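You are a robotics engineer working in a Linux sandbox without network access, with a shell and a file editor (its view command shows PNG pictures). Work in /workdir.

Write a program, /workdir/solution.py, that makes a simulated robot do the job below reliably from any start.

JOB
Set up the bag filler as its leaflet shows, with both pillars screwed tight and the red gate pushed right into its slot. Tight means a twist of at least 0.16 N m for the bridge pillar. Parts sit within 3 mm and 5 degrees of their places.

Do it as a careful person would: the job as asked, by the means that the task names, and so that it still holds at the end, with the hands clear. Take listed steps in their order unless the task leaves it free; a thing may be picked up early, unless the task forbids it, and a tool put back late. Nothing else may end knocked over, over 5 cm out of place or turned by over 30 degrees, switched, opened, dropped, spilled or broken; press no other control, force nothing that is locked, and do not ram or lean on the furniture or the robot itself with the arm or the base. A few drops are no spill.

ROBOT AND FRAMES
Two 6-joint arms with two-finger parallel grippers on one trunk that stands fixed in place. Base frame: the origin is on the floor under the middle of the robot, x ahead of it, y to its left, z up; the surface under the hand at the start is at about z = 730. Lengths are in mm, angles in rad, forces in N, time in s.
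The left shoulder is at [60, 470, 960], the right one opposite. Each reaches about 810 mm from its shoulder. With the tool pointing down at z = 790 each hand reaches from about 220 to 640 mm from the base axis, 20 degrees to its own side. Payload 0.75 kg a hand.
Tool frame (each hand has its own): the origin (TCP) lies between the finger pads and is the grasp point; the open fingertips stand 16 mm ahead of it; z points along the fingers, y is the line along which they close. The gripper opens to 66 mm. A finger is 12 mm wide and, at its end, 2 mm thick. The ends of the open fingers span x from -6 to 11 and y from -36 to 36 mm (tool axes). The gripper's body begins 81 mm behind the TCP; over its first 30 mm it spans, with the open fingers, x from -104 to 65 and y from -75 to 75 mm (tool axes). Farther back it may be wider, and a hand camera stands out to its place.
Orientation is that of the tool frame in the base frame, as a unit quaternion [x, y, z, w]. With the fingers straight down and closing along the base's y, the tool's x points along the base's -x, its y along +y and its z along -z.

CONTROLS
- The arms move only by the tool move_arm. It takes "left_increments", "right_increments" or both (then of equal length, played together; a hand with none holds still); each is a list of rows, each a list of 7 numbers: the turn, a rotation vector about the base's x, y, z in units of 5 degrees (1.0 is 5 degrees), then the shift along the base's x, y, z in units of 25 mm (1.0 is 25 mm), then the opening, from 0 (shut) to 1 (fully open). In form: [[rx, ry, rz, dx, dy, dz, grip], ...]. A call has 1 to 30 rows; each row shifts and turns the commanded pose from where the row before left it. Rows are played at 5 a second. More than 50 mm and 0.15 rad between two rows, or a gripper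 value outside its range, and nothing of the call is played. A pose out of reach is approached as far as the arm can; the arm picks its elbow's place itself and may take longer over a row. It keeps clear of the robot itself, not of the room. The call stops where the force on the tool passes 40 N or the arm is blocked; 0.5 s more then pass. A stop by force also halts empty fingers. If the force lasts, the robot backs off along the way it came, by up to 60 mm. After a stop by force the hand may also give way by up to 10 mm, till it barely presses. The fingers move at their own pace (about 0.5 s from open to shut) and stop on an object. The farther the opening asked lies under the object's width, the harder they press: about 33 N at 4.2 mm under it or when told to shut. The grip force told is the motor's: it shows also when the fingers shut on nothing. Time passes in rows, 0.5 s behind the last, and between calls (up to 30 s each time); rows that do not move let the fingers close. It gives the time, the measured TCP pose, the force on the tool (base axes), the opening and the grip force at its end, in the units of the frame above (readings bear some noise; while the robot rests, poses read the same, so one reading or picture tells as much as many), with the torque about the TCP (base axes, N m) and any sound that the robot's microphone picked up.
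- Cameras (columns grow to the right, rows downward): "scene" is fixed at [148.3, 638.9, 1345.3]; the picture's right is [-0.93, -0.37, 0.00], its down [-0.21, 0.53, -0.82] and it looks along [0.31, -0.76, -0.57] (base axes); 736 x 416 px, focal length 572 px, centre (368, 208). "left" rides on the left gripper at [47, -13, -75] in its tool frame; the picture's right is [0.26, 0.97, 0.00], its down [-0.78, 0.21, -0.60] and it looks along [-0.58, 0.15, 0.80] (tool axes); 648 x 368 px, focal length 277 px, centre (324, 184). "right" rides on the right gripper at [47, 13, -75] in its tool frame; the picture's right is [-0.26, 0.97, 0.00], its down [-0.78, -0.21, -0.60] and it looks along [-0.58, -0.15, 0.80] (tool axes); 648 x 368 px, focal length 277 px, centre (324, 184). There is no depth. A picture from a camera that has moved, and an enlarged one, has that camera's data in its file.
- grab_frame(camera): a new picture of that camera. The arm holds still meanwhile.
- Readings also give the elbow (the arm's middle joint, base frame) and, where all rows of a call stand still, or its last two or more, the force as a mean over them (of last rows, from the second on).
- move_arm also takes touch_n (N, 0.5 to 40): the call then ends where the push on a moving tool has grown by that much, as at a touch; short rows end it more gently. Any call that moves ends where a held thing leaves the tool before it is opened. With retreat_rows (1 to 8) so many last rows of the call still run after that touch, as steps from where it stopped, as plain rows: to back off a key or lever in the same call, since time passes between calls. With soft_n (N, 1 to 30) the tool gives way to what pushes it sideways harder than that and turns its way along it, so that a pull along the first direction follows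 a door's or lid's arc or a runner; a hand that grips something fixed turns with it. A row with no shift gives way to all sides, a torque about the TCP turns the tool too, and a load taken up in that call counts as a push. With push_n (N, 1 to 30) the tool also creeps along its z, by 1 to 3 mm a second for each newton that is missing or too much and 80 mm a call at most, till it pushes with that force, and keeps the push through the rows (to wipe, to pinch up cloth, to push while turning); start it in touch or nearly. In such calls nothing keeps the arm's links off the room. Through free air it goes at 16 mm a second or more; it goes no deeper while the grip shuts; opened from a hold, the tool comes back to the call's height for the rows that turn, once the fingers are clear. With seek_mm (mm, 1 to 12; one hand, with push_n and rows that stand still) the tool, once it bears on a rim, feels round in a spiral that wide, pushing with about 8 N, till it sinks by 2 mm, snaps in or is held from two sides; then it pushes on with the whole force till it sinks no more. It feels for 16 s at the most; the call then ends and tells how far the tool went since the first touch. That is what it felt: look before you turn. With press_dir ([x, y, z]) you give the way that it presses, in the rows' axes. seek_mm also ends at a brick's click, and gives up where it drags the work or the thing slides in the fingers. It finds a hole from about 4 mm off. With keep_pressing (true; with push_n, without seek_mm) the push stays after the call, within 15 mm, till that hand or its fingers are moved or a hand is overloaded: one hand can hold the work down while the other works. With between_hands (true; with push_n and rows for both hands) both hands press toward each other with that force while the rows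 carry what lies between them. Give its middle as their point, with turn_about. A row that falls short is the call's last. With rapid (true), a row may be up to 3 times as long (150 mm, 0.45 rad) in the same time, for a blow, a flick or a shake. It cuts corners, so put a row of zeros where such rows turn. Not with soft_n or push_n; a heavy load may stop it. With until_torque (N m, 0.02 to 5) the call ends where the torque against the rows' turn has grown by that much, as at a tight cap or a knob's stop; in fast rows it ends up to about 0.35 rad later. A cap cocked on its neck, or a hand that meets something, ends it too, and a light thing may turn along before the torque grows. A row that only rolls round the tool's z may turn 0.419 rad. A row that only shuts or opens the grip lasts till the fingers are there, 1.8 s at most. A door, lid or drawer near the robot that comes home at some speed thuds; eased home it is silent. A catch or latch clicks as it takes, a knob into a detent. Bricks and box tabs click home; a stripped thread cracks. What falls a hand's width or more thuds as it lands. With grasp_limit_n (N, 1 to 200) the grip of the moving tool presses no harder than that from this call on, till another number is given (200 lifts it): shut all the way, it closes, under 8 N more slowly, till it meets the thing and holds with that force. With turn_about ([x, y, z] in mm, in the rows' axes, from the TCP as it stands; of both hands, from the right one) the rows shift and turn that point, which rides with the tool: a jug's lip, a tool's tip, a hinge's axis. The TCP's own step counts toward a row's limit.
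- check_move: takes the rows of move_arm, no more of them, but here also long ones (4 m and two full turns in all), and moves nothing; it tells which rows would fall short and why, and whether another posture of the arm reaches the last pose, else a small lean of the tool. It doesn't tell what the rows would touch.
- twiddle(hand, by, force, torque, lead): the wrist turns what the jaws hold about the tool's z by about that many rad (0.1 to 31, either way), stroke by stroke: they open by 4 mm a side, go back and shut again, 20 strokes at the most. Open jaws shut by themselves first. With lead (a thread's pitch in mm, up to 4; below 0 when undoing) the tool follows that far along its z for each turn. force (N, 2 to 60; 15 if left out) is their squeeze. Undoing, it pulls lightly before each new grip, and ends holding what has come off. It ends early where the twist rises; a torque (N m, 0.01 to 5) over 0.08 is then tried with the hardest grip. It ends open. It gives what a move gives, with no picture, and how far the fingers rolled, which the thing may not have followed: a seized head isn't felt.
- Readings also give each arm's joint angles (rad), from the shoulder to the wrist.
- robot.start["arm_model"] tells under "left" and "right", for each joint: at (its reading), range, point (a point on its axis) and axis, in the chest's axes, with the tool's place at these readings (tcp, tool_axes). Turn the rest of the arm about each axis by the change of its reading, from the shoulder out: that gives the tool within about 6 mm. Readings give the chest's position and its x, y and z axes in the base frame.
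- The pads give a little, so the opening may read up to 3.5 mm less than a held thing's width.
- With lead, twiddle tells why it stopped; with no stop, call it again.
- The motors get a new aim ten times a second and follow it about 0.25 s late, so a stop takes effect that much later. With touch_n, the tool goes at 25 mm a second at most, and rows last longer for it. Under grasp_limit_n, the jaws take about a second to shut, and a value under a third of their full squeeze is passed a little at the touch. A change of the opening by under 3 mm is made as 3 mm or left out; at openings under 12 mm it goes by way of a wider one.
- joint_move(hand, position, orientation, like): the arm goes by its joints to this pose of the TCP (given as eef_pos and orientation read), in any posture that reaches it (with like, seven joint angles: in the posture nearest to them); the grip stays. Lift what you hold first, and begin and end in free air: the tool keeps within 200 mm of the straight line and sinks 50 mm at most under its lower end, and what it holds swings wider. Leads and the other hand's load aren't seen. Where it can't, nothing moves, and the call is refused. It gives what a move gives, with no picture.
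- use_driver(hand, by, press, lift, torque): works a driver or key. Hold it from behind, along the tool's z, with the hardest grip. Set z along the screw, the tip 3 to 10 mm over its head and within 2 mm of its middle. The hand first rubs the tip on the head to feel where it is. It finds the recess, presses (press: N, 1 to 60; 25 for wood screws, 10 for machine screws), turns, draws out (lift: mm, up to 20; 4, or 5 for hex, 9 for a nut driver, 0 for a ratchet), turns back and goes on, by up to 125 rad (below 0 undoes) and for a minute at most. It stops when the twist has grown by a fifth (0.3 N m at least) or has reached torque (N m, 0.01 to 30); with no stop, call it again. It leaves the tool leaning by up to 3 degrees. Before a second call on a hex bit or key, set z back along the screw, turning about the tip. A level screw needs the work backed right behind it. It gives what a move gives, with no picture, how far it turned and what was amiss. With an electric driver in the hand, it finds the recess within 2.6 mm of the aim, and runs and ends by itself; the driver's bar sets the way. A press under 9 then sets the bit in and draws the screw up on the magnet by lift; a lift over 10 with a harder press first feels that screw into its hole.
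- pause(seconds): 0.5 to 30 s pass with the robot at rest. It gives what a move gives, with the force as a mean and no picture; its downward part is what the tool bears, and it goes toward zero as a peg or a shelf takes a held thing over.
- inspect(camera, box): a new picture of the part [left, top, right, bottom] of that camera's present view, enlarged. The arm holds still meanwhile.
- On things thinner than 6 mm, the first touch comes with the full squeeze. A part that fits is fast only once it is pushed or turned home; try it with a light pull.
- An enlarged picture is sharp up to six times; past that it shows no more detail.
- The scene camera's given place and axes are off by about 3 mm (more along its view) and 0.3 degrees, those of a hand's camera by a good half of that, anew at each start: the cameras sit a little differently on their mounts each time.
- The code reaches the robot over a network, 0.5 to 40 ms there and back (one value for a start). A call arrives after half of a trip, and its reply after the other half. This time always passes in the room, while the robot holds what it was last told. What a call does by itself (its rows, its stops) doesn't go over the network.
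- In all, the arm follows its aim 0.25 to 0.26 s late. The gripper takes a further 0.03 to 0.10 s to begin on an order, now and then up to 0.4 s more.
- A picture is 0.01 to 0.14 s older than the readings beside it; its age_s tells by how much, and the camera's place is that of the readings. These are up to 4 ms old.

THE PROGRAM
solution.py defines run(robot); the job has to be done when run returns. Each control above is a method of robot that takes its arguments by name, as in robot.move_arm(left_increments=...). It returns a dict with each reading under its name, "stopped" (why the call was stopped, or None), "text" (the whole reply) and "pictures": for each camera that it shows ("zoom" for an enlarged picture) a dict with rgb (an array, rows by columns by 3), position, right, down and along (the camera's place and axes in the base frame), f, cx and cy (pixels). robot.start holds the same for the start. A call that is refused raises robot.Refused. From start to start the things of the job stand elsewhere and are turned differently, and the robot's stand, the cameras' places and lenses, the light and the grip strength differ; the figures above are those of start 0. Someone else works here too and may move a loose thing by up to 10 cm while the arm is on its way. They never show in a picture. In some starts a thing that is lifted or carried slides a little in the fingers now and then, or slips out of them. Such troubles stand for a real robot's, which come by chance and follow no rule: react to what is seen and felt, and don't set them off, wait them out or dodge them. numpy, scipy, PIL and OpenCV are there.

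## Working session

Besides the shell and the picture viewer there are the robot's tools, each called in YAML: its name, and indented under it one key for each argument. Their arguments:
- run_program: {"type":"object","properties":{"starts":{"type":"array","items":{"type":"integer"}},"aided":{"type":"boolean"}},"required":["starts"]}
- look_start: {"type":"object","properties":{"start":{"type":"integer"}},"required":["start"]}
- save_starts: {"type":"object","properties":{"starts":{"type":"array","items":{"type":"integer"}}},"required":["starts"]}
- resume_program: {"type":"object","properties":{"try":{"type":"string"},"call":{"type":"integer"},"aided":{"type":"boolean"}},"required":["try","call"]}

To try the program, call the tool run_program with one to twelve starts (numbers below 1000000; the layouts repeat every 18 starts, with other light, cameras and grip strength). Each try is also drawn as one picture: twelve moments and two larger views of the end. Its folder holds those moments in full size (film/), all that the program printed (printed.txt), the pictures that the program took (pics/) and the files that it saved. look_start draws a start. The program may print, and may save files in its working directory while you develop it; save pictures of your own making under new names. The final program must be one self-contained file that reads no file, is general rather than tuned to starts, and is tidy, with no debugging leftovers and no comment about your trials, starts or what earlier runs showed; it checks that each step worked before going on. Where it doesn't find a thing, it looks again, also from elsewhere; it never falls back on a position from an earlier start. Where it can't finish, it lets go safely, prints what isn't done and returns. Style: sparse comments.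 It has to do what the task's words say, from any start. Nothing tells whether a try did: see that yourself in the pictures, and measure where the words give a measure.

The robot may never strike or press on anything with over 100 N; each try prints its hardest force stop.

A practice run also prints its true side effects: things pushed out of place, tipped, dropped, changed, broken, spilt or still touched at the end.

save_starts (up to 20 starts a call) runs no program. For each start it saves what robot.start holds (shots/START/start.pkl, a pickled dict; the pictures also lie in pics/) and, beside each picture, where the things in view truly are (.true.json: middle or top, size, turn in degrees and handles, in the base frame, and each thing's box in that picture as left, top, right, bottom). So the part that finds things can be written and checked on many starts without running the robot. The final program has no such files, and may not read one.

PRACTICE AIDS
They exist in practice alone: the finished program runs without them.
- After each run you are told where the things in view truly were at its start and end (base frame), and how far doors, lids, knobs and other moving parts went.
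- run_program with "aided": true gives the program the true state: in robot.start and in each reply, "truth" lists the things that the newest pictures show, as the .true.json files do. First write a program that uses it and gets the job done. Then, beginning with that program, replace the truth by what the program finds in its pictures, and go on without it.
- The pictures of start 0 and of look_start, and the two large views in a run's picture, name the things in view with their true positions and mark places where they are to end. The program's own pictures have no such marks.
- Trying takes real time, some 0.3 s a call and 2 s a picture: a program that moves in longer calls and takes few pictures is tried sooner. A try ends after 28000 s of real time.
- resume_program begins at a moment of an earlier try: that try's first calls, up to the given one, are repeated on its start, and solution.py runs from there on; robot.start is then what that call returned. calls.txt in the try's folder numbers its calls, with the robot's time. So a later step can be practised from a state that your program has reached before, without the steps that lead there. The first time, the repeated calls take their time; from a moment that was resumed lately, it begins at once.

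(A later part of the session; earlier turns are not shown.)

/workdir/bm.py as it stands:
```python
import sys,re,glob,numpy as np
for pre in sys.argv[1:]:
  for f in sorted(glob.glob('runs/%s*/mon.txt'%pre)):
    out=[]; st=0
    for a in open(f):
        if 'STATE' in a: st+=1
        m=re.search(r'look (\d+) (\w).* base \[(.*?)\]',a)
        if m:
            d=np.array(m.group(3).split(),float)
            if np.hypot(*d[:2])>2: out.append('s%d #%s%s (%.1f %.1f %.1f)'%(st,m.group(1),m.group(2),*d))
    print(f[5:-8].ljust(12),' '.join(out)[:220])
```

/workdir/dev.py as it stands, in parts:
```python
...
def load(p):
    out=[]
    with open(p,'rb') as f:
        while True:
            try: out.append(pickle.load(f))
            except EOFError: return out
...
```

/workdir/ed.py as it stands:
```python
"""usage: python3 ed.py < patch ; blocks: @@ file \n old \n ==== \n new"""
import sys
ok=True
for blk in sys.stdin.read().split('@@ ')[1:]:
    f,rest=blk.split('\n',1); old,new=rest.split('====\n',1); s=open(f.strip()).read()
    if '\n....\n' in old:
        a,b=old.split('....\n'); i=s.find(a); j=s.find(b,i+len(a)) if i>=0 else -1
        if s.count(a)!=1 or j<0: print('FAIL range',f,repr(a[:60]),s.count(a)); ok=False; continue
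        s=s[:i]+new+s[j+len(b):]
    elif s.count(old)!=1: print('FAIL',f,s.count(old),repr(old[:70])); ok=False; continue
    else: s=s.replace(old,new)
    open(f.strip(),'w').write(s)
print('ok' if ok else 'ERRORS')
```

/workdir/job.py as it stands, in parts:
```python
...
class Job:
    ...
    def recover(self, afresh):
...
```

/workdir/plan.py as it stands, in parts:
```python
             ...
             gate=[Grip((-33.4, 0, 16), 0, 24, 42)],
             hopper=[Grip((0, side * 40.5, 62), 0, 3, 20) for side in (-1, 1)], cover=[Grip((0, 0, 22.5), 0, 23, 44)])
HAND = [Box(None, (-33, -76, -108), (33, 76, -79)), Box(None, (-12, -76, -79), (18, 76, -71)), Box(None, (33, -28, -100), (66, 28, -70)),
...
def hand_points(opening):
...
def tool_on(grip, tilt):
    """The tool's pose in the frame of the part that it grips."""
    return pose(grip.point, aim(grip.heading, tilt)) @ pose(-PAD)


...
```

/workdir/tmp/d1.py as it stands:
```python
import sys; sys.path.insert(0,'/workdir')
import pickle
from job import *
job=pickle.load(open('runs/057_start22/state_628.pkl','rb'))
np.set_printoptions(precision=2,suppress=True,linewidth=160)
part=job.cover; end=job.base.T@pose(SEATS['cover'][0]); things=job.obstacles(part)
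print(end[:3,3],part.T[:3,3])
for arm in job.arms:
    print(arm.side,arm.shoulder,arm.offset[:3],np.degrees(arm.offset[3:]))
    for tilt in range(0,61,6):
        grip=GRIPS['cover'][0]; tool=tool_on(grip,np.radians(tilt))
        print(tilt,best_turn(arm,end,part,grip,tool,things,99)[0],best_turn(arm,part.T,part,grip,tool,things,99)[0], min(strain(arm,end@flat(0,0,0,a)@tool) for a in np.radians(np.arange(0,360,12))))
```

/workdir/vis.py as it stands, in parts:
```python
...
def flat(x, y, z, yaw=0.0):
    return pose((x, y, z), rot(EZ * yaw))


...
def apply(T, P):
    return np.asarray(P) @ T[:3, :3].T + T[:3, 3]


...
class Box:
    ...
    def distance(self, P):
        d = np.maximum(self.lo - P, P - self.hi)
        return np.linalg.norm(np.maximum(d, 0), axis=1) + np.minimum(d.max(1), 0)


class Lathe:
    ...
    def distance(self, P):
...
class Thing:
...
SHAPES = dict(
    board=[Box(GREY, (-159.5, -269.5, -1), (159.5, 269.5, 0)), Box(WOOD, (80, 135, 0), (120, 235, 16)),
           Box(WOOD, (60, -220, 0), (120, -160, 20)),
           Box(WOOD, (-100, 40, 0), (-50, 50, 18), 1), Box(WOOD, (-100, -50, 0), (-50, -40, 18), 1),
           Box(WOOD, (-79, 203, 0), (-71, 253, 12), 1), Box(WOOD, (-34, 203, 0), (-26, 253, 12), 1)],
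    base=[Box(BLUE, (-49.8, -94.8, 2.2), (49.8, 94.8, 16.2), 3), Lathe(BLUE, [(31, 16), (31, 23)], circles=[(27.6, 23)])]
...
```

```bash
cd /workdir && cat >> tmp/d1.py <<'E'
arm=job.arms[1]
for tilt in range(0,49,6):
    tool=tool_on(grip,np.radians(tilt)); T=end@flat(0,0,0,.8)@tool
    Pp=hand_points(grip.opening); P=apply(T,Pp)
    ds=[(t.distance(P).min(),t.name,Pp[t.distance(P).argmin()]) for t in things]
    c=Thing('cover',SHAPES['cover'],end)
    print(tilt,sorted(ds,key=lambda d:d[0])[:2],'own',c.distance(P).min().round(1),Pp[c.distance(P).argmin()], 'lowest',(P[:,2].min()-end[2,3]).round(1))
E
python3 tmp/d1.py | tail -9; sed -n 250,477p vis.py
```

```text
0 [(np.float64(6.847632220157152), 'hopper', array([-6., 25., 16.])), (np.float64(62.4068102511044), 'gate', array([11., 25., 16.]))] own 4.5 [ 2.5 25.  16. ] lowest 14.5
6 [(np.float64(5.9570259242117345), 'hopper', array([11., 25., 16.])), (np.float64(61.82099168935416), 'gate', array([11., 25., 16.]))] own 3.6 [11. 25. 16.] lowest 13.6
12 [(np.float64(5.157189314806715), 'hopper', array([11., 25., 16.])), (np.float64(61.36533666147126), 'gate', array([11., 25., 16.]))] own 2.8 [11. 22. 16.] lowest 12.8
18 [(np.float64(4.463557568818601), 'hopper', array([11., 25., 16.])), (np.float64(61.05250298628465), 'gate', array([11., 25., 16.]))] own 2.1 [11. 22. 16.] lowest 12.1
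24 [(np.float64(3.8837302608083064), 'hopper', array([11., 25., 16.])), (np.float64(60.88844328324129), 'gate', array([11., 25., 16.]))] own 1.5 [11. 22. 16.] lowest 11.5
30 [(np.float64(3.4240601000989273), 'hopper', array([11., 25., 16.])), (np.float64(60.87616070979102), 'gate', array([11., 25., 16.]))] own 1.1 [11. 22. 16.] lowest 11.1
36 [(np.float64(3.0895833291634744), 'hopper', array([11., 25., 16.])), (np.float64(61.015881200968316), 'gate', array([11., 25., 16.]))] own 0.7 [11. 22. 16.] lowest 10.7
42 [(np.float64(2.8839645454980882), 'hopper', array([11., 25., 16.])), (np.float64(61.305043676454375), 'gate', array([11., 25., 16.]))] own 0.5 [11. 22. 16.] lowest 10.5
48 [(np.float64(2.809456551525045), 'hopper', array([11., 25., 16.])), (np.float64(61.25639025837086), 'bridge', array([ 11., -25.,  16.]))] own 0.5 [11. 22. 16.] lowest 10.5
    peak[:, 1:-1] = (S[:, 1:-1] >= S[:, :-2]) & (S[:, 1:-1] > S[:, 2:])
    score = np.where(peak, S / (S + 12), 0) * np.exp(-(offsets / reach) ** 2)
    k = np.clip(score.argmax(1), 1, len(offsets) - 2)
    i = np.arange(len(k))
    a, b, c = S[i, k - 1], S[i, k], S[i, k + 1]
    shift = offsets[k] + step * np.clip(.5 * (a - c) / np.minimum(a - 2 * b + c, -1e-6), -.5, .5)
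    return shift, np.where(peak[i, k] & (b > 2.5), b * b / (b * b + 50), 0)


def pixel_slopes(pic, cam, W, n, about):
    """How far world points move along their normals in the picture per nudge about a point."""
    C = apply(inv(cam), W)
    g = np.c_[n, -(n * C[:, :2]).sum(1) / C[:, 2]] * (pic.f / C[:, 2:]) @ cam[:3, :3].T
    return np.c_[g, np.cross(W - about, g)]


BOARD_TOP, BASE_TOP, STUD_TOP, STUD_Y = 739.0, 16.0, 28.0, 68.0
SHAPES = dict(
    board=[Box(GREY, (-159.5, -269.5, -1), (159.5, 269.5, 0)), Box(WOOD, (80, 135, 0), (120, 235, 16)),
           Box(WOOD, (60, -220, 0), (120, -160, 20)),
           Box(WOOD, (-100, 40, 0), (-50, 50, 18), 1), Box(WOOD, (-100, -50, 0), (-50, -40, 18), 1),
           Box(WOOD, (-79, 203, 0), (-71, 253, 12), 1), Box(WOOD, (-34, 203, 0), (-26, 253, 12), 1)],
    base=[Box(BLUE, (-49.8, -94.8, 2.2), (49.8, 94.8, 16.2), 3), Lathe(BLUE, [(31, 16), (31, 23)], circles=[(27.6, 23)])]
    + [Lathe(METAL, [(4, 16), (4, 27), (3.1, 28)], at=(0, y), smooth=(1, 2)) for y in (-STUD_Y, STUD_Y)],
    pillar=[Lathe(METAL, [(12, 0), (12, 47), (12.1, 48), (12.1, 82)], smooth=(2,)),
            Lathe(METAL, [(6, 82), (6, 95.8), (4.5, 99)], smooth=(1,))],
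    cup=[Lathe(METAL, [(25.5, 0), (25.4, 38)], circles=[(23.4, 38)])],
    bridge=[Box(BLUE, (-15, -83, 16), (15, 83, 31)), Box(BLUE, (-23, -23, 16.2), (23, 23, 38)),
            Box(BLUE, (-33, -23, 16.2), (-22, 23, 20.7)), Lathe(BLUE, [], circles=[(15.5, 38)])]
    + [Lathe(BLUE, [], at=(0, y), circles=[(6.3, 31)]) for y in (-STUD_Y, STUD_Y)] + [Lathe(None, [(15, 0), (15, 16)])],
    gate=[Box(RED, (-29.5, -17, 0), (36.4, 17, 3)), Box(RED, (-37.4, -12, 0), (-29.4, 12, 24), 2.1)],
    hopper=[Lathe(WHITE, [(18, 12), (18, 20), (42, 52), (42, 70)], circles=[(39.1, 70)], smooth=(1, 2)),
            Lathe(None, [(15, 0), (15, 12)])],
    cover=[Lathe(YELLOW, [(43, 7), (43, 10)]), Lathe(YELLOW, [(10.8, 10), (11.7, 23), (11.5, 27), (9.9, 30)], smooth=(1, 2)),
           Lathe(None, [(38, 0), (38, 7)])])

# One finger as two convex pieces, in tool axes, with y counted outward from its pad.
FINGER = [np.array([(x, y, z) for x, z, ys in piece for y in ys], float) for piece in (
    [(10.5, 14, (0, 2.5)), (-1.5, 14, (0, 2.5)), (22, -44, (3.5, 20)), (-28, -44, (3.5, 20))],
    [(21, -42, (4, 21)), (29, -49, (4, 23)), (30, -56, (4, 25)), (27, -63, (4, 26)), (22, -66, (4, 27)),
     (-28, -44, (4, 21)), (-33, -62, (4, 26))])]


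def mask_fingers(pic, mount, width):
    for side in (-1, 1):
        for piece in FINGER:
            P = (piece + EY * width / 2) * [1, side, 1]
            hull = cv2.convexHull(pic.project(apply(inv(mount), P)).clip(-2e4, 2e4).astype(np.int32))
            cv2.fillConvexPoly(pic.blocked, hull, 1)
    grow = int(pic.f / 277 * 7) * 2 + 1
    pic.blocked = cv2.dilate(pic.blocked, np.ones((grow, grow), np.uint8))


def solve_robust(J, shift, weight, prior, pull, scale):
    x = np.zeros(J.shape[1])
    for _ in range(4):
        w = weight / (1 + ((shift - J @ x) / scale) ** 2) ** 2
        H = J.T @ (J * w[:, None])
        x = np.linalg.solve(H + prior, J.T @ (w * shift) + prior @ pull)
    return x, H


def slide_to_fit(pic, cam, things, others, reach):
    """Turns the camera so that the coloured outlines fall on the picture's edges."""
    Es = [outline(pic, cam, t, others, 9) for t in things]
    E = {k: np.concatenate([e[k] for e in Es]) for k in Es[0]}
    E = {k: v[E["rim"] & (E["colour"] < METAL)] for k, v in E.items()}
    if len(E["uv"]) < 15:
        return cam
    span = int(reach * 1.5) + 12
    S = edge_strength(pic, E, np.arange(-span, span + 1.0))
    S = cv2.GaussianBlur((S / (S + 15)).astype(np.float32), (9, 1), 1.5)
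    grid = np.arange(-reach, reach + 1, 2.0)
    moves = np.array([(u, v, a) for u in grid for v in grid for a in np.linspace(-1, 1, 9) * reach / 600])
    arm = E["uv"] - pic.centre
    ray = np.c_[arm / pic.f, np.ones(len(arm))]
    J = pixel_slopes(pic, np.eye(4), ray, E["n"], np.zeros(3))[:, 3:]
    turns = np.c_[-moves[:, 1] / pic.f, moves[:, 0] / pic.f, moves[:, 2]]
    k = np.clip(np.rint(J @ turns.T).astype(int) + span, 0, 2 * span)
    score = S[np.arange(len(S))[:, None], k].mean(0) * (1 - .1 * (moves[:, :2] ** 2).sum(1) / reach ** 2)
    return cam @ pose(R=rot(-turns[score.argmax()]))


def fit_camera(pics, cam, things, others, reaches, sigma, guess=None):
    """The camera's pose from things of known place, with the share of their edges that was found."""
    prior = np.diag(1 / np.repeat(sigma, 3) ** 2)
    guess = cam if guess is None else guess
    H, share, count = np.zeros((6, 6)), 0.0, 0
    for reach in reaches:
        rows = []
        for pic in pics:
            for thing in things:
                E = outline(pic, cam, thing, others)
                rows.append((-pixel_slopes(pic, cam, apply(thing.T, E["P"]), E["n"], cam[:3, 3]), *find_edges(pic, E, reach)))
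        J, shift, weight = (np.concatenate(x) for x in zip(*rows))
        if len(shift) < 10:
            break
        x, H = solve_robust(J, shift, weight * .3, prior, gap(guess, cam), reach / 3)
        cam = nudge(cam, x)
        good = (np.abs(shift - J @ x) < 1.2) & (weight > .2)
        share, count = good.mean(), good.sum()
    return cam, H, share, count


SCATTER = np.random.default_rng(0).normal(size=(6000, 6))


def shift_group(group, about, d):
    centre = apply(group[0].T, about)
    for thing in group:
        thing.T = nudge(pose(centre), d) @ pose(-centre) @ thing.T


def outlines(views, group, others, about, spacing):
    for pic, cam in views:
        for thing in group:
            E = outline(pic, cam, thing, others, spacing)
            if len(E["uv"]):
                yield pic, E, pixel_slopes(pic, cam, apply(thing.T, E["P"]), E["n"], apply(group[0].T, about))


def hunt(views, group, others, spread, about, span=45):
    """Tries many nudges at once and keeps the one that puts most of the outline on edges."""
    rows = [(J, edge_strength(pic, E, np.arange(-span, span + .1, .5))) for pic, E, J in outlines(views, group, others, about, 5)]
    if not rows:
        return
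    J, S = (np.concatenate(x)[::sum(len(r[0]) for r in rows) // 300 + 1] for x in zip(*rows))
    S = np.pad(S * S / (S * S + 100), ((0, 0), (1, 1))).astype(np.float32)
    moves = np.vstack([np.zeros(6), SCATTER * spread])
    for blur, shrink in ((4, .3), (2, .1), (1, 0)):
        k = np.clip(np.rint(2 * (J @ moves.T + span) + 1).astype(int), 0, S.shape[1] - 1)
        score = np.take_along_axis(cv2.GaussianBlur(S, (17, 1), blur), k, 1).mean(0)
        best = moves[np.argsort(score * (.004 * ((moves / spread) ** 2).sum(1) - 1))[:25]]
        moves = np.vstack([best, (best[:, None] + SCATTER[:150] * spread * shrink).reshape(-1, 6)])
    shift_group(group, about, best[0])


def fit_thing(views, thing, others, spread, about=(0, 0, 0), riders=()):
    """Moves a thing, with its riders, onto its edges in (picture, camera pose) views; gives the share and count found."""
    spread, group, guess = np.array(spread, float), [thing, *riders], thing.T @ pose(about)
    hunt(views, group, others, spread, about)
    if spread.max() > 3:
        hunt(views, group, others, spread / 3, about)
    for reach in (4, 2.5, 2):
        rows = [(J, *find_edges(pic, E, reach)) for pic, E, J in outlines(views, group, others, about, 4)]
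        if sum(len(r[0]) for r in rows) < 6:
            return 0.0, 0
        J, shift, weight = (np.concatenate(x) for x in zip(*rows))
        x, _ = solve_robust(J, shift, weight * .3, np.diag(spread ** -2), gap(guess, thing.T @ pose(about)), reach / 3)
        shift_group(group, about, x)
    good = (np.abs(shift - J @ x) < 1.2) & (weight > .2)
    return good.mean(), good.sum()


# The lines of a finger's silhouette, in the same terms, with the number of points to take on each.
FINGER_LINES = [((-13.8, 3.53, -20.3), (-1, -.04, 15.08), 14), ((-1, -.04, 15.08), (8.7, .09, 15.33), 4),
                ((9.04, 3.07, 13.35), (15.5, 16.5, -18.24), 12)]


def fit_mount(pic, mount, width):
    """Where the camera truly sits on the hand, from the dark outline of the fingers."""
    ends = [(np.array(a), np.array(b), (k + 1) / (n + 1)) for a, b, n in FINGER_LINES for k in range(n)]
    P = np.array([(a + (b - a) * t + EY * width / 2) * [1, side, 1] for side in (-1, 1) for a, b, t in ends])
    T = np.array([(b - a) * [1, side, 1] for side in (-1, 1) for a, b, t in ends])
    sides = np.repeat([-1, 1], len(ends))[:, None]
    grey, told = pic.soft.mean(2), mount
    prior = np.diag(1 / np.repeat([1.7, .003], 3) ** 2)
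    for reach in (14, 9, 5, 3, 2):
        uv = pic.project(apply(inv(mount), P))
        n = unit(pic.project(apply(inv(mount), P + T * .01)) - uv)[:, ::-1] * [1, -1] * sides
        offsets = np.arange(-reach, reach + .01, .25)
        out, near, inner = (pic.sample(grey, uv[:, None] + n[:, None] * (offsets + k)[:, None]) for k in (.75, -.75, -2.5))
        S = (out - near) * (inner < 120)
        x, _ = solve_robust(-pixel_slopes(pic, mount, P, n, mount[:3, 3]), offsets[S.argmax(1)], (S.max(1) > 10) * 2.0,
                            prior, gap(told, mount), reach / 3)
        mount = nudge(mount, x)
    return mount if np.mean((np.abs(offsets[S.argmax(1)]) < 1) & (S.max(1) > 10)) > .6 else None


TINTS = {BLUE: (-1, 0, 1), RED: (1, -1, 0), YELLOW: (0, 1, -1)}
# The height within each thing at which its footprint is the easiest to spot from above.
LEVELS = dict(base=12, pillar=81, cup=37, bridge=25, gate=1.5, hopper=69, cover=8.5)


def likely_places(views, thing, floor, others, count, step=2.0):
    """Matches a thing's footprint against the pictures, warped to a view from above."""
    level, colour = LEVELS[thing.name], thing.shape[0].colour
    X, Y = np.meshgrid(np.arange(140, 720, step), np.arange(-540, 440, step))
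    W = np.dstack([X, Y, np.full(X.shape, floor + level)])

    def streaks(image):
        g = np.dstack([cv2.Sobel(image, cv2.CV_32F, *d) / 8 for d in ((1, 0), (0, 1))]) @ np.array([1, 1j])
        return g * g / (np.abs(g) ** 2 + 9)

    total, cover = np.zeros(X.shape, complex), np.full(X.shape, .3)
    for pic, cam in views:
        C = apply(inv(cam), W)
        uv = pic.project(C)
        seen = (C[..., 2] > 20) & (uv > 3).all(2) & (uv < pic.size - 4).all(2) & (pic.sample(pic.blocked, uv) == 0)
        rgb = pic.sample(pic.soft, uv)
        total += seen * (np.clip(rgb @ TINTS[colour] / (rgb.mean(2) + 20), 0, 1) if colour in TINTS else streaks(rgb.mean(2)))
        cover += seen
    taken = np.zeros(X.shape, bool)
    for other in others:
        if other.T is not None and other.name in LEVELS and other is not thing:
            at = np.dstack([X, Y, np.full(X.shape, other.T[2, 3] + LEVELS[other.name])])
            taken |= other.distance(at.reshape(-1, 3)).reshape(X.shape) < 4
    image = total / cover * ~taken
    span = np.arange(-120, 121, step) if not thing.round else np.arange(-60, 61, step)
    patch = np.dstack([*np.meshgrid(span, span), np.full((len(span),) * 2, level)])
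    yaws = [0.0] if thing.round else np.radians(np.arange(-90, 90, 7.5))
    scores = []
    for yaw in yaws:
        d = Thing("", thing.shape, flat(0, 0, 0, yaw)).distance(patch.reshape(-1, 3)).reshape(patch.shape[:2])
        if colour in TINTS:
            inside, around = d <= 0, (d > 4) & (d < 14)
            kernel = inside / inside.sum() - .7 * around / around.sum()
        else:
            kernel = np.conj(streaks(cv2.GaussianBlur((d <= 0) * np.float32(20), (0, 0), .7)))
        scores.append(cv2.filter2D(image.real, -1, kernel.real + 0.0, borderType=cv2.BORDER_CONSTANT)
                      - cv2.filter2D(image.imag, -1, kernel.imag + 0.0, borderType=cv2.BORDER_CONSTANT))
    best, turn = np.where(taken, -1, np.max(scores, axis=0)), np.argmax(scores, axis=0)
    places = []
    for _ in range(count):
        k = np.unravel_index(best.argmax(), best.shape)
        places += [flat(X[k], Y[k], floor, yaws[turn[k]] + half) for half in ([0] if thing.round else [0, np.pi])]
        best[np.hypot(X - X[k], Y - Y[k]) < 25] = -1
    return places
```

```bash
cd /workdir && sed -i 's/cover=\[Grip((0, 0, 22.5), 0, 23, 44)\]/cover=[Grip((0, 0, 24), 0, 23, 44)]/' plan.py && python3 bm.py 057; ls shots | tr '\n' ' '; (timeout 550 python3 p2.py 1 14 4 14 > tmp/mc1.txt &  timeout 550 python3 p2.py 2 7 16 7 3 1 > tmp/mc2.txt; wait); grep -c . tmp/mc1.txt tmp/mc2.txt; grep -h NONE tmp/mc1.txt tmp/mc2.txt; head -8 tmp/mc1.txt
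```

```text
057_start21  
057_start22  s1 #6r (0.3 2.8 0.0) s2 #15r (-0.2 -2.1 -0.1)
057_start23  s1 #5r (0.4 2.2 -0.2)
057_start24  
057_start25  
057_start26  s5 #81r (11.0 7.3 -0.1) s5 #125r (-7.7 -5.3 1.1)
057_start27  s6 #106l (0.9 -5.7 0.6) s6 #107r (0.9 -5.7 0.6) s6 #108r (-0.6 6.0 -0.4)
057_start28  
057_start29  
057_start30  
057_start31  
057_start33  
0 1 10 11 12 13 14 15 16 17 2 3 4 5 6 7 8 9 tmp/mc1.txt:28
tmp/mc2.txt:28
4 [450   0] pil 5:l42 sr16/90  pil 1:l18 sl16/90  cup 4:l36  bri 5:r36  gat 8:l36  hop 2:r30  cov 5:r36 2s
4 [450   0] pil 4:l42 sr16/90  pil 1:l18 sl16/90  cup 4:l36  bri 4:r30  gat 8:l36  hop 2:r30  cov 5:r36 2s
4 [450   0] pil 5:l42 sr20/80  pil 1:l18 sl16/90  cup 4:l36  bri 4:r36  gat 8:l36  hop 3:r30  cov 5:r36 2s
4 [450   0] pil 4:l42 sr16/90  pil 1:l18 sl20/90  cup 4:l36  bri 5:l36  gat 8:l36  hop 2:r30  cov 5:r36 2s
4 [450   0] pil 5:l42 sr20/90  pil 1:l18 sl16/90  cup 4:l36  bri 4:l36  gat 8:l36  hop 3:r30  cov 5:r36 2s
4 [450   0] pil 5:l42 sr16/90  pil 1:l18 sl20/90  cup 4:l36  bri 4:r30  gat 8:l36  hop 2:r30  cov 5:r36 2s
4 [450   0] pil 4:l42 sr20/80  pil 1:l18 sl16/80  cup 4:l36  bri 4:l36  gat 8:l36  hop 3:r36  cov 5:r36 2s
4 [450   0] pil 4:l42 sr12/100  pil 1:l18 sl16/90  cup 4:l36  bri 5:l36  gat 7:l30  hop 2:r24  cov 5:r30 2s
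```

```bash
cd /workdir && grep -E "look 10[3-9] |NOSE|PUSHED|TRUTH" runs/057_start27/mon.txt | sed 's/  */ /g' | awk '$1>540 && $1<620' | sed -E 's/(gate [0-9.]+\/[0-9]+ ){3,}/G /' | cut -c1-260; cat lk.py
```

```text
 543 look 103 r [336.6 33.5 872.8] surp [-0.43 -0.3 0.29 -0.02 0.02 -0.11] base [-0.04 0.04 0.04] cam 0.90/262 base 0.76/73
 547 look 104 r [348.8 34.9 807.9] surp [-0.29 -0.12 0.09 -0.01 0.07 -0.04] base [-0. -0.08 -0.02] cam 0.98/216 base 0.97/35
 549 look 105 r [348.3 34.3 762.4] surp [ 0.04 -0.15 0.06 -0.02 0.05 0.02] base [ 0.03 -0.07 -0.04] cam 0.97/154 base 1.00/38
 554 look 106 l [ 298.9 409. 1009.3] surp [ 0.13 -0.89 -0.6 0.21 0.12 -0.02] base [ 0.87 -5.67 0.57] cam 0.63/296 base 0.55/111 base 0.73/149
 555 NOSE [-25.3 136.7 -64.3 -0.4 -0.7 -2. ] true [-21.8 132.8 -67. 0. -1. ]
 555 look 107 r [348.9 34.1 797. ] surp [-0.31 -0.11 -0.19 0.04 -0.02 -0.03] base [ 0.87 -5.67 0.57] SIDE1 G cam 0.98/154 base 0.92/24 hold [ 2.13 -0.16 -3.34 0.06 -0.88 -0.01]
 560 NOSE [-18.2 -9. 28.3 -0.1 9.6 -7.3] true [-16.8 -7.9 25.4 9. -7. ]
 560 look 108 r [361.8 -99.1 901.5] surp [ 0.33 0.2 0.67 0. -0.04 0.02] base [-0.6 5.96 -0.43] G cam 0.68/128 base 0.57/60 base 0.99/109 hold [ 0.94 0.25 -3.16 0.01 0.34 -0.07]
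 564 NOSE [-8.7 -3.1 10. -0.1 8.6 -7.5] true [-7.3 -1.1 10. 8. -7. ]
 564 look 109 r [369.8 -92.5 884.5] surp [-0.07 -0.06 0.02 0.03 -0. 0.04] base [-0.03 -0. -0.02] SIDE1 G cam 0.96/181 base 0.97/121 hold [-0.12 0.09 -0.74 0.02 0.36 -0.06]
 592 NOSE [15.9 0.2 0.4 0.1 1.2 -0.7] true [16.5 0.5 -0.3 2. -2. ]
 608 NOSE [39.8 0.6 -3.8 -0.4 3.1 0.1] true [41.9 0.7 0. 0. -1. ]
 608 PUSHED 16 depth 40.73
 613 TRUTH gate [441, -99] y0 t0 z842 | base [460, -100] y1 t0 z739
"""offline access to stored looks: python3 lk.py run n [scale [x0 y0 x1 y1]] -> tmp/a.png"""
import sys,glob; from dev import *; from vis import *; from geo import draw,savem
def folder(run): return sorted(glob.glob('/workdir/runs/%s*'%run))[0]
def look(run,n):
    d=pickle.load(open('%s/l%03d.pkl'%(folder(run),n),'rb'))
    p=Picture(dict(rgb=d['rgb'],f=d['f'],cx=d['centre'][0]+.5,cy=d['centre'][1]+.5,right=EX,down=EY,along=EZ,position=EX*0))
    p.blocked=np.unpackbits(d['blocked'])[:p.blocked.size].reshape(p.blocked.shape)
    return p,d,[Thing(n,SHAPES[n],T) for n,T in d['things']]
if __name__=='__main__':
    s=float(sys.argv[3]) if len(sys.argv)>3 else 1; ims=[]
    for n in sys.argv[2].split(','):
        p,d,W=look(sys.argv[1],int(n)); im=draw(p,d['cam'],W,s)
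        if len(sys.argv)>4:
            x0,y0,x1,y1=(int(int(v)*s) for v in sys.argv[4:8]); im=im[y0:y1,x0:x1]
        ims.append(im)
    savem(ims,'/workdir/tmp/a.png',min(len(ims),max(1,int(1900//ims[0].shape[1]))))
```

```bash
cd /workdir && python3 - <<'E'
import cv2,numpy as np
ims=[cv2.imread(f) for f in ['runs/057_start26/o080.jpg','runs/057_start26/o081.jpg','runs/057_start26/o083.jpg','runs/057_start27/o105.jpg','runs/057_start27/o106.jpg','runs/057_start27/o108.jpg']]
print([i.shape for i in ims])
ims=[cv2.resize(i,(810,460)) for i in ims]
cv2.imwrite('tmp/a.png',np.vstack([np.hstack(ims[k:k+2]) for k in (0,2,4)]))
E
```

```text
[(368, 648, 3), (368, 648, 3), (368, 648, 3), (368, 648, 3), (368, 648, 3), (368, 648, 3)]
```

View /workdir/tmp/a.png

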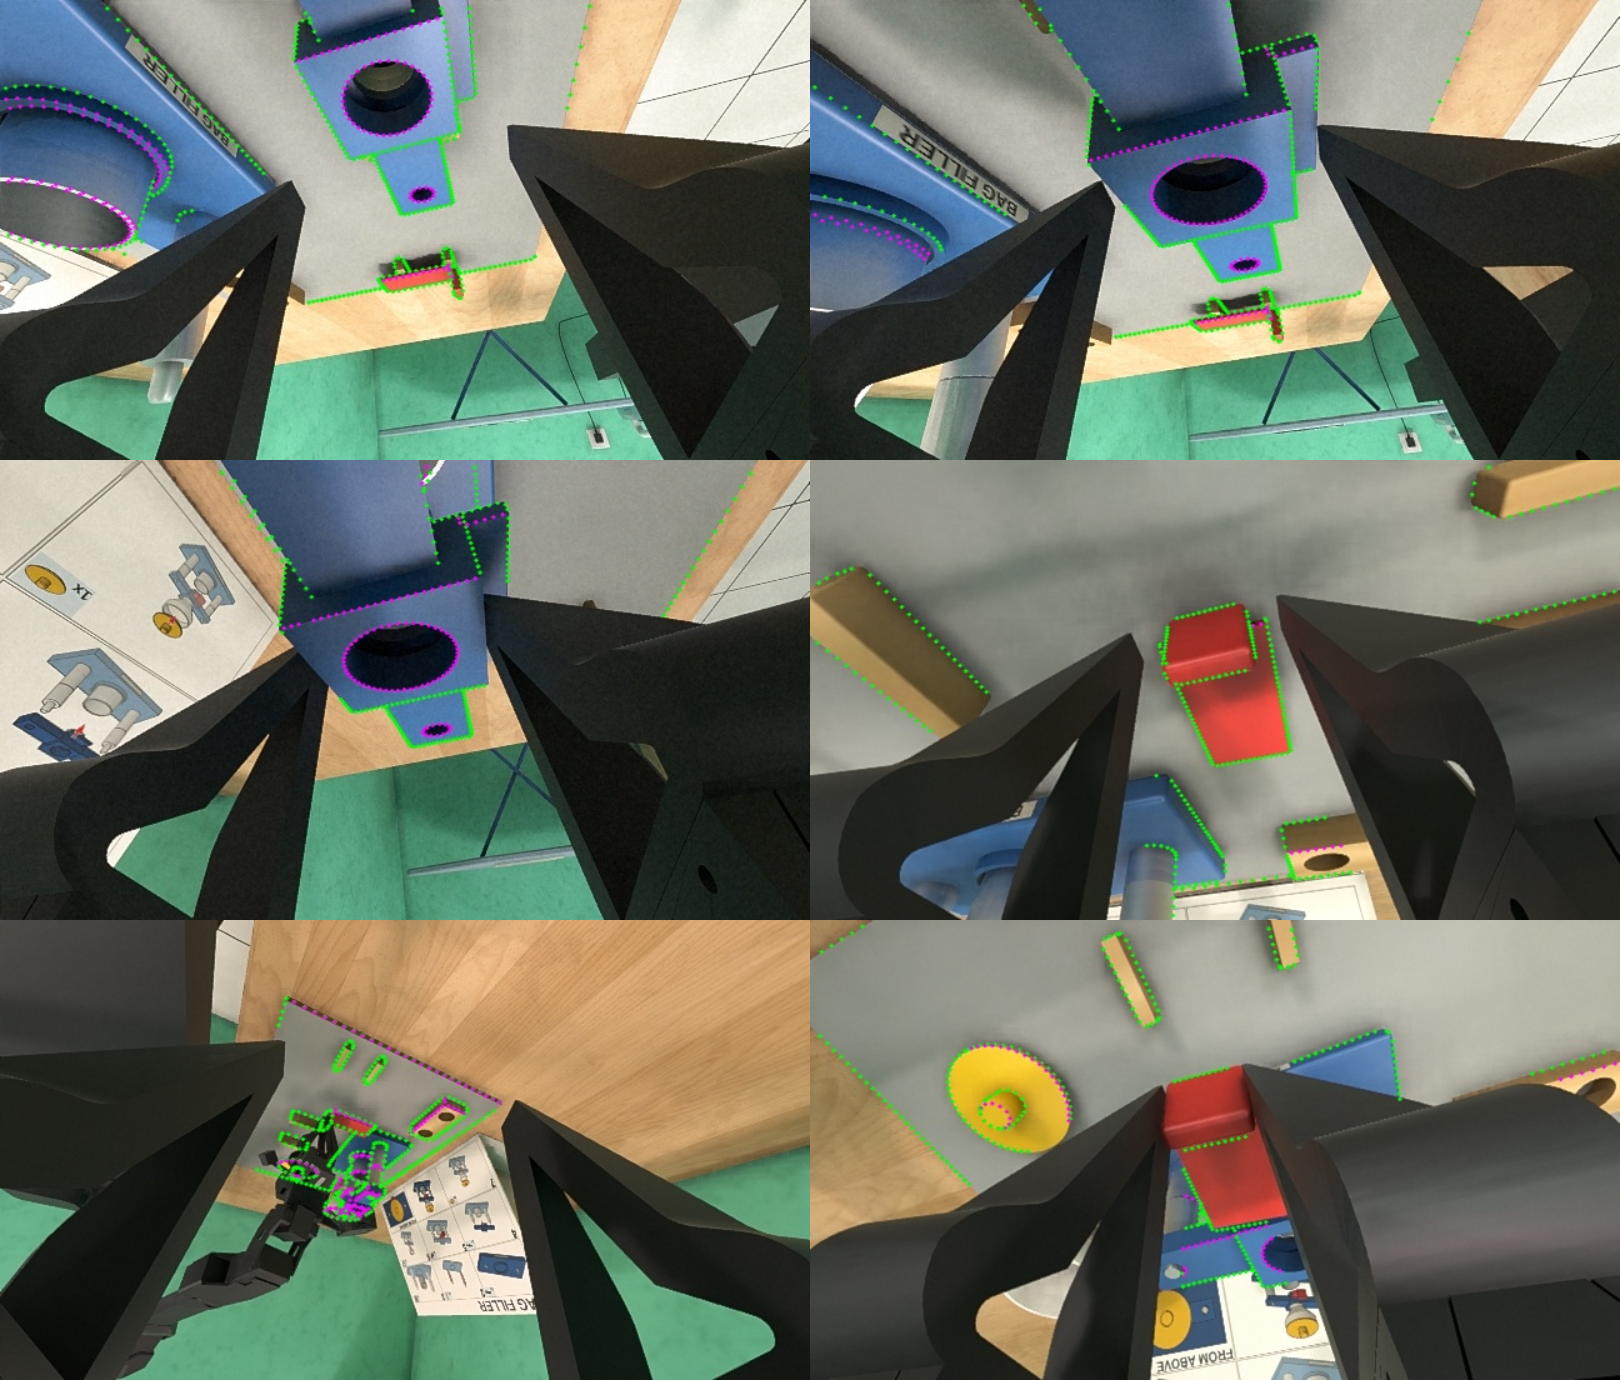

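```bash
cd /workdir && python3 ed.py <<'E'
@@ job.py
        self.follow_base(view)
        return view

    def follow_base(self, view):
        """The base slides easily. A large shift has to fit clearly better than a small one."""
        before = best = self.base.T
        riders, needed = [part for part in self.mounted if part not in self.pillars], .55
====
        self.follow_base(view, shaken)
        return view

    def follow_base(self, view, shaken):
        """The base slides easily. A large shift has to fit clearly better than a small one."""
        before = best = self.base.T
        riders, needed, enough = [part for part in self.mounted if part not in self.pillars], .55, 30
@@ job.py
            if share > needed and count >= 30:
====
            if share > needed and count >= enough:
@@ job.py
            needed = max(needed, share + .15, .65)
====
            needed, enough = max(needed, share + .15, .65 if shaken else .76), 30 if shaken else 65
@@ job.py
                    self.recover(afresh=k % 3 == 0)
====
                    self.recover(afresh=k % 2 == 0)
E
python3 - <<'E'
from dev import *
L=load('runs/057_start27/log.pkl')
for n in range(427,434):
    name,k,r=L[n]
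    print(n,name,len(k.get('right_increments',[])),r.get('t'),r['right_eef_pos'],r['right_grip_width'],r['right_gripper_force'],r['stopped'],r.get('sound'))
    if n==430: print(np.round(k['right_increments'],2)); print(r['text'][:600])
E
grep -l "slid\|slipped\|left the" runs/04[46]*/mon.txt runs/057*/mon.txt; grep -h "slid in\|slipped\|left the\|sound [^N]" runs/04[46]*/mon.txt | cut -c1-120
```

```text
ok
427 move_arm 1 625.9 [324.2, -94.0, 783.6] 45.6 32.8 None None
428 move_arm 8 628.0 [323.8, -95.4, 815.3] 45.6 32.7 None None
runs/044_start7/mon.txt
runs/046_start17/mon.txt
runs/046_start18/mon.txt
runs/057_start27/mon.txt
 159      !! lift Trouble the pillar slid in the fingers
 653     !! look Trouble the hopper has left the hand
  52      !! lift Trouble the pillar slid in the fingersTraceback (most recent call last):
  File "<stdin>", line 5, in <module>
KeyError: 'right_eef_pos'
```

```bash
cd /workdir && python3 - <<'E'
from dev import *
L=load('runs/057_start27/log.pkl')
for n in range(430,434):
    name,k,r=L[n]
    if name!='move_arm': continue
    print(n,name,len(k.get('right_increments',[])),r.get('t'),r['right_eef_pos'],r['right_grip_width'],r['right_gripper_force'],r['stopped'],r.get('sound'))
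    if n==430: print(np.round(k['right_increments'],2))
E
awk '$1>=640 && $1<=680' runs/046_start17/mon.txt runs/046_start18/mon.txt runs/044_start7/mon.txt | grep -B8 -A8 "left the hand" | sed 's/  */ /g' | cut -c1-260
```

```text
430 move_arm 6 631.0 [329.2, -94.7, 892.2] 0.0 25.7 stopped in row 6 (right hand): the held thing left the tool; the commanded pose is now the measured one None
[[-0.03  0.01 -0.01 -0.01 -0.05  0.5   0.  ]
 [ 0.    0.    0.   -0.02 -0.02  0.6   0.  ]
 [ 0.    0.    0.   -0.02 -0.02  0.6   0.  ]
 [ 0.    0.    0.   -0.02 -0.02  0.6   0.  ]
 [ 0.    0.    0.   -0.02 -0.02  0.6   0.  ]
 [-0.23  0.17  0.01  0.23 -0.03 -0.43  0.  ]]
432 move_arm 1 631.7 [330.0, -94.0, 894.3] 0.0 26.4 None None
433 move_arm 1 632.6 [330.4, -94.1, 895.3] 16.0 0.1 None None
 642 lower 3 to 20 reached 16.65 off [-0.02 -0.51 -0.01 0.01 0.18 -0.19] F [2.1 1.7 3. ]
 643 look 105 r [ 460.4 -137.3 932.4] surp [ 0.07 -0. -0.02 -0. 0.02 0. ] base [-0.15 -0.05 -0.04] hopper 0.97/72 hopper 0.97/72 hopper 0.97/72 hopper 0.72/55 hopper 0.24/20 cam 0.89/241 base 0.84/113 hold [ 0.18 -0.46 0.46 0.06 -0.04 -0.09]
 652 lower 9 to -6 reached 0.07 off [ 0.58 0.47 -0.17 0.24 0.06 -0.03] F [-2.9 -2.5 10.3]
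 653 !! look Trouble the hopper has left the hand
 653 RECOVER False
 654 TRUTH cup [461, -98] y-40 t0 z755 | bridge [456, -98] y-1 t0 z821 | gate [442, -98] y-1 t0 z842 | hopper [461, -98] y-11 t1 z847 | cover [323, -297] y206 t0 z739 | pillar [462, -30] y-9 t0 z755 | pillar [460, -166] y-26 t0 z755 | base [461, -98] y-1 t0 z7
 656 grip 16.90 17.10 0.00 shift [-0.21 -0.07 0.02 0.09 -0.1 0.11]
 657 SURVEY
 660 look 106 r [ 454.7 -109.8 990.6] surp [ 0.11 -0.05 0.02 -0.1 0.06 -0. ] base [0. 0. 0.] cam 0.67/354 base 0.41/133 base 0.41/134
 662 look 107 r [337.2 -96.9 990.4] surp [-0.13 -0.06 0.16 0.02 0.02 -0.06] base [ 0.04 -0.04 -0.01] cam 0.79/236 base 0.59/85
 665 look 108 l [423.8 78.9 986.9] surp [-0.09 -0.12 -0.37 -0.05 0.11 -0.03] base [ 0.08 -0.1 0.02] cam 0.80/278 base 0.72/181
 665 spot hopper (array([459.03, -95.76, 847.01]), -1) hopper 0.30/62 hopper 0.95/249 hopper 0.32/66 hopper 0.47/42 hopper 0.55/86 hopper 0.30/65
```

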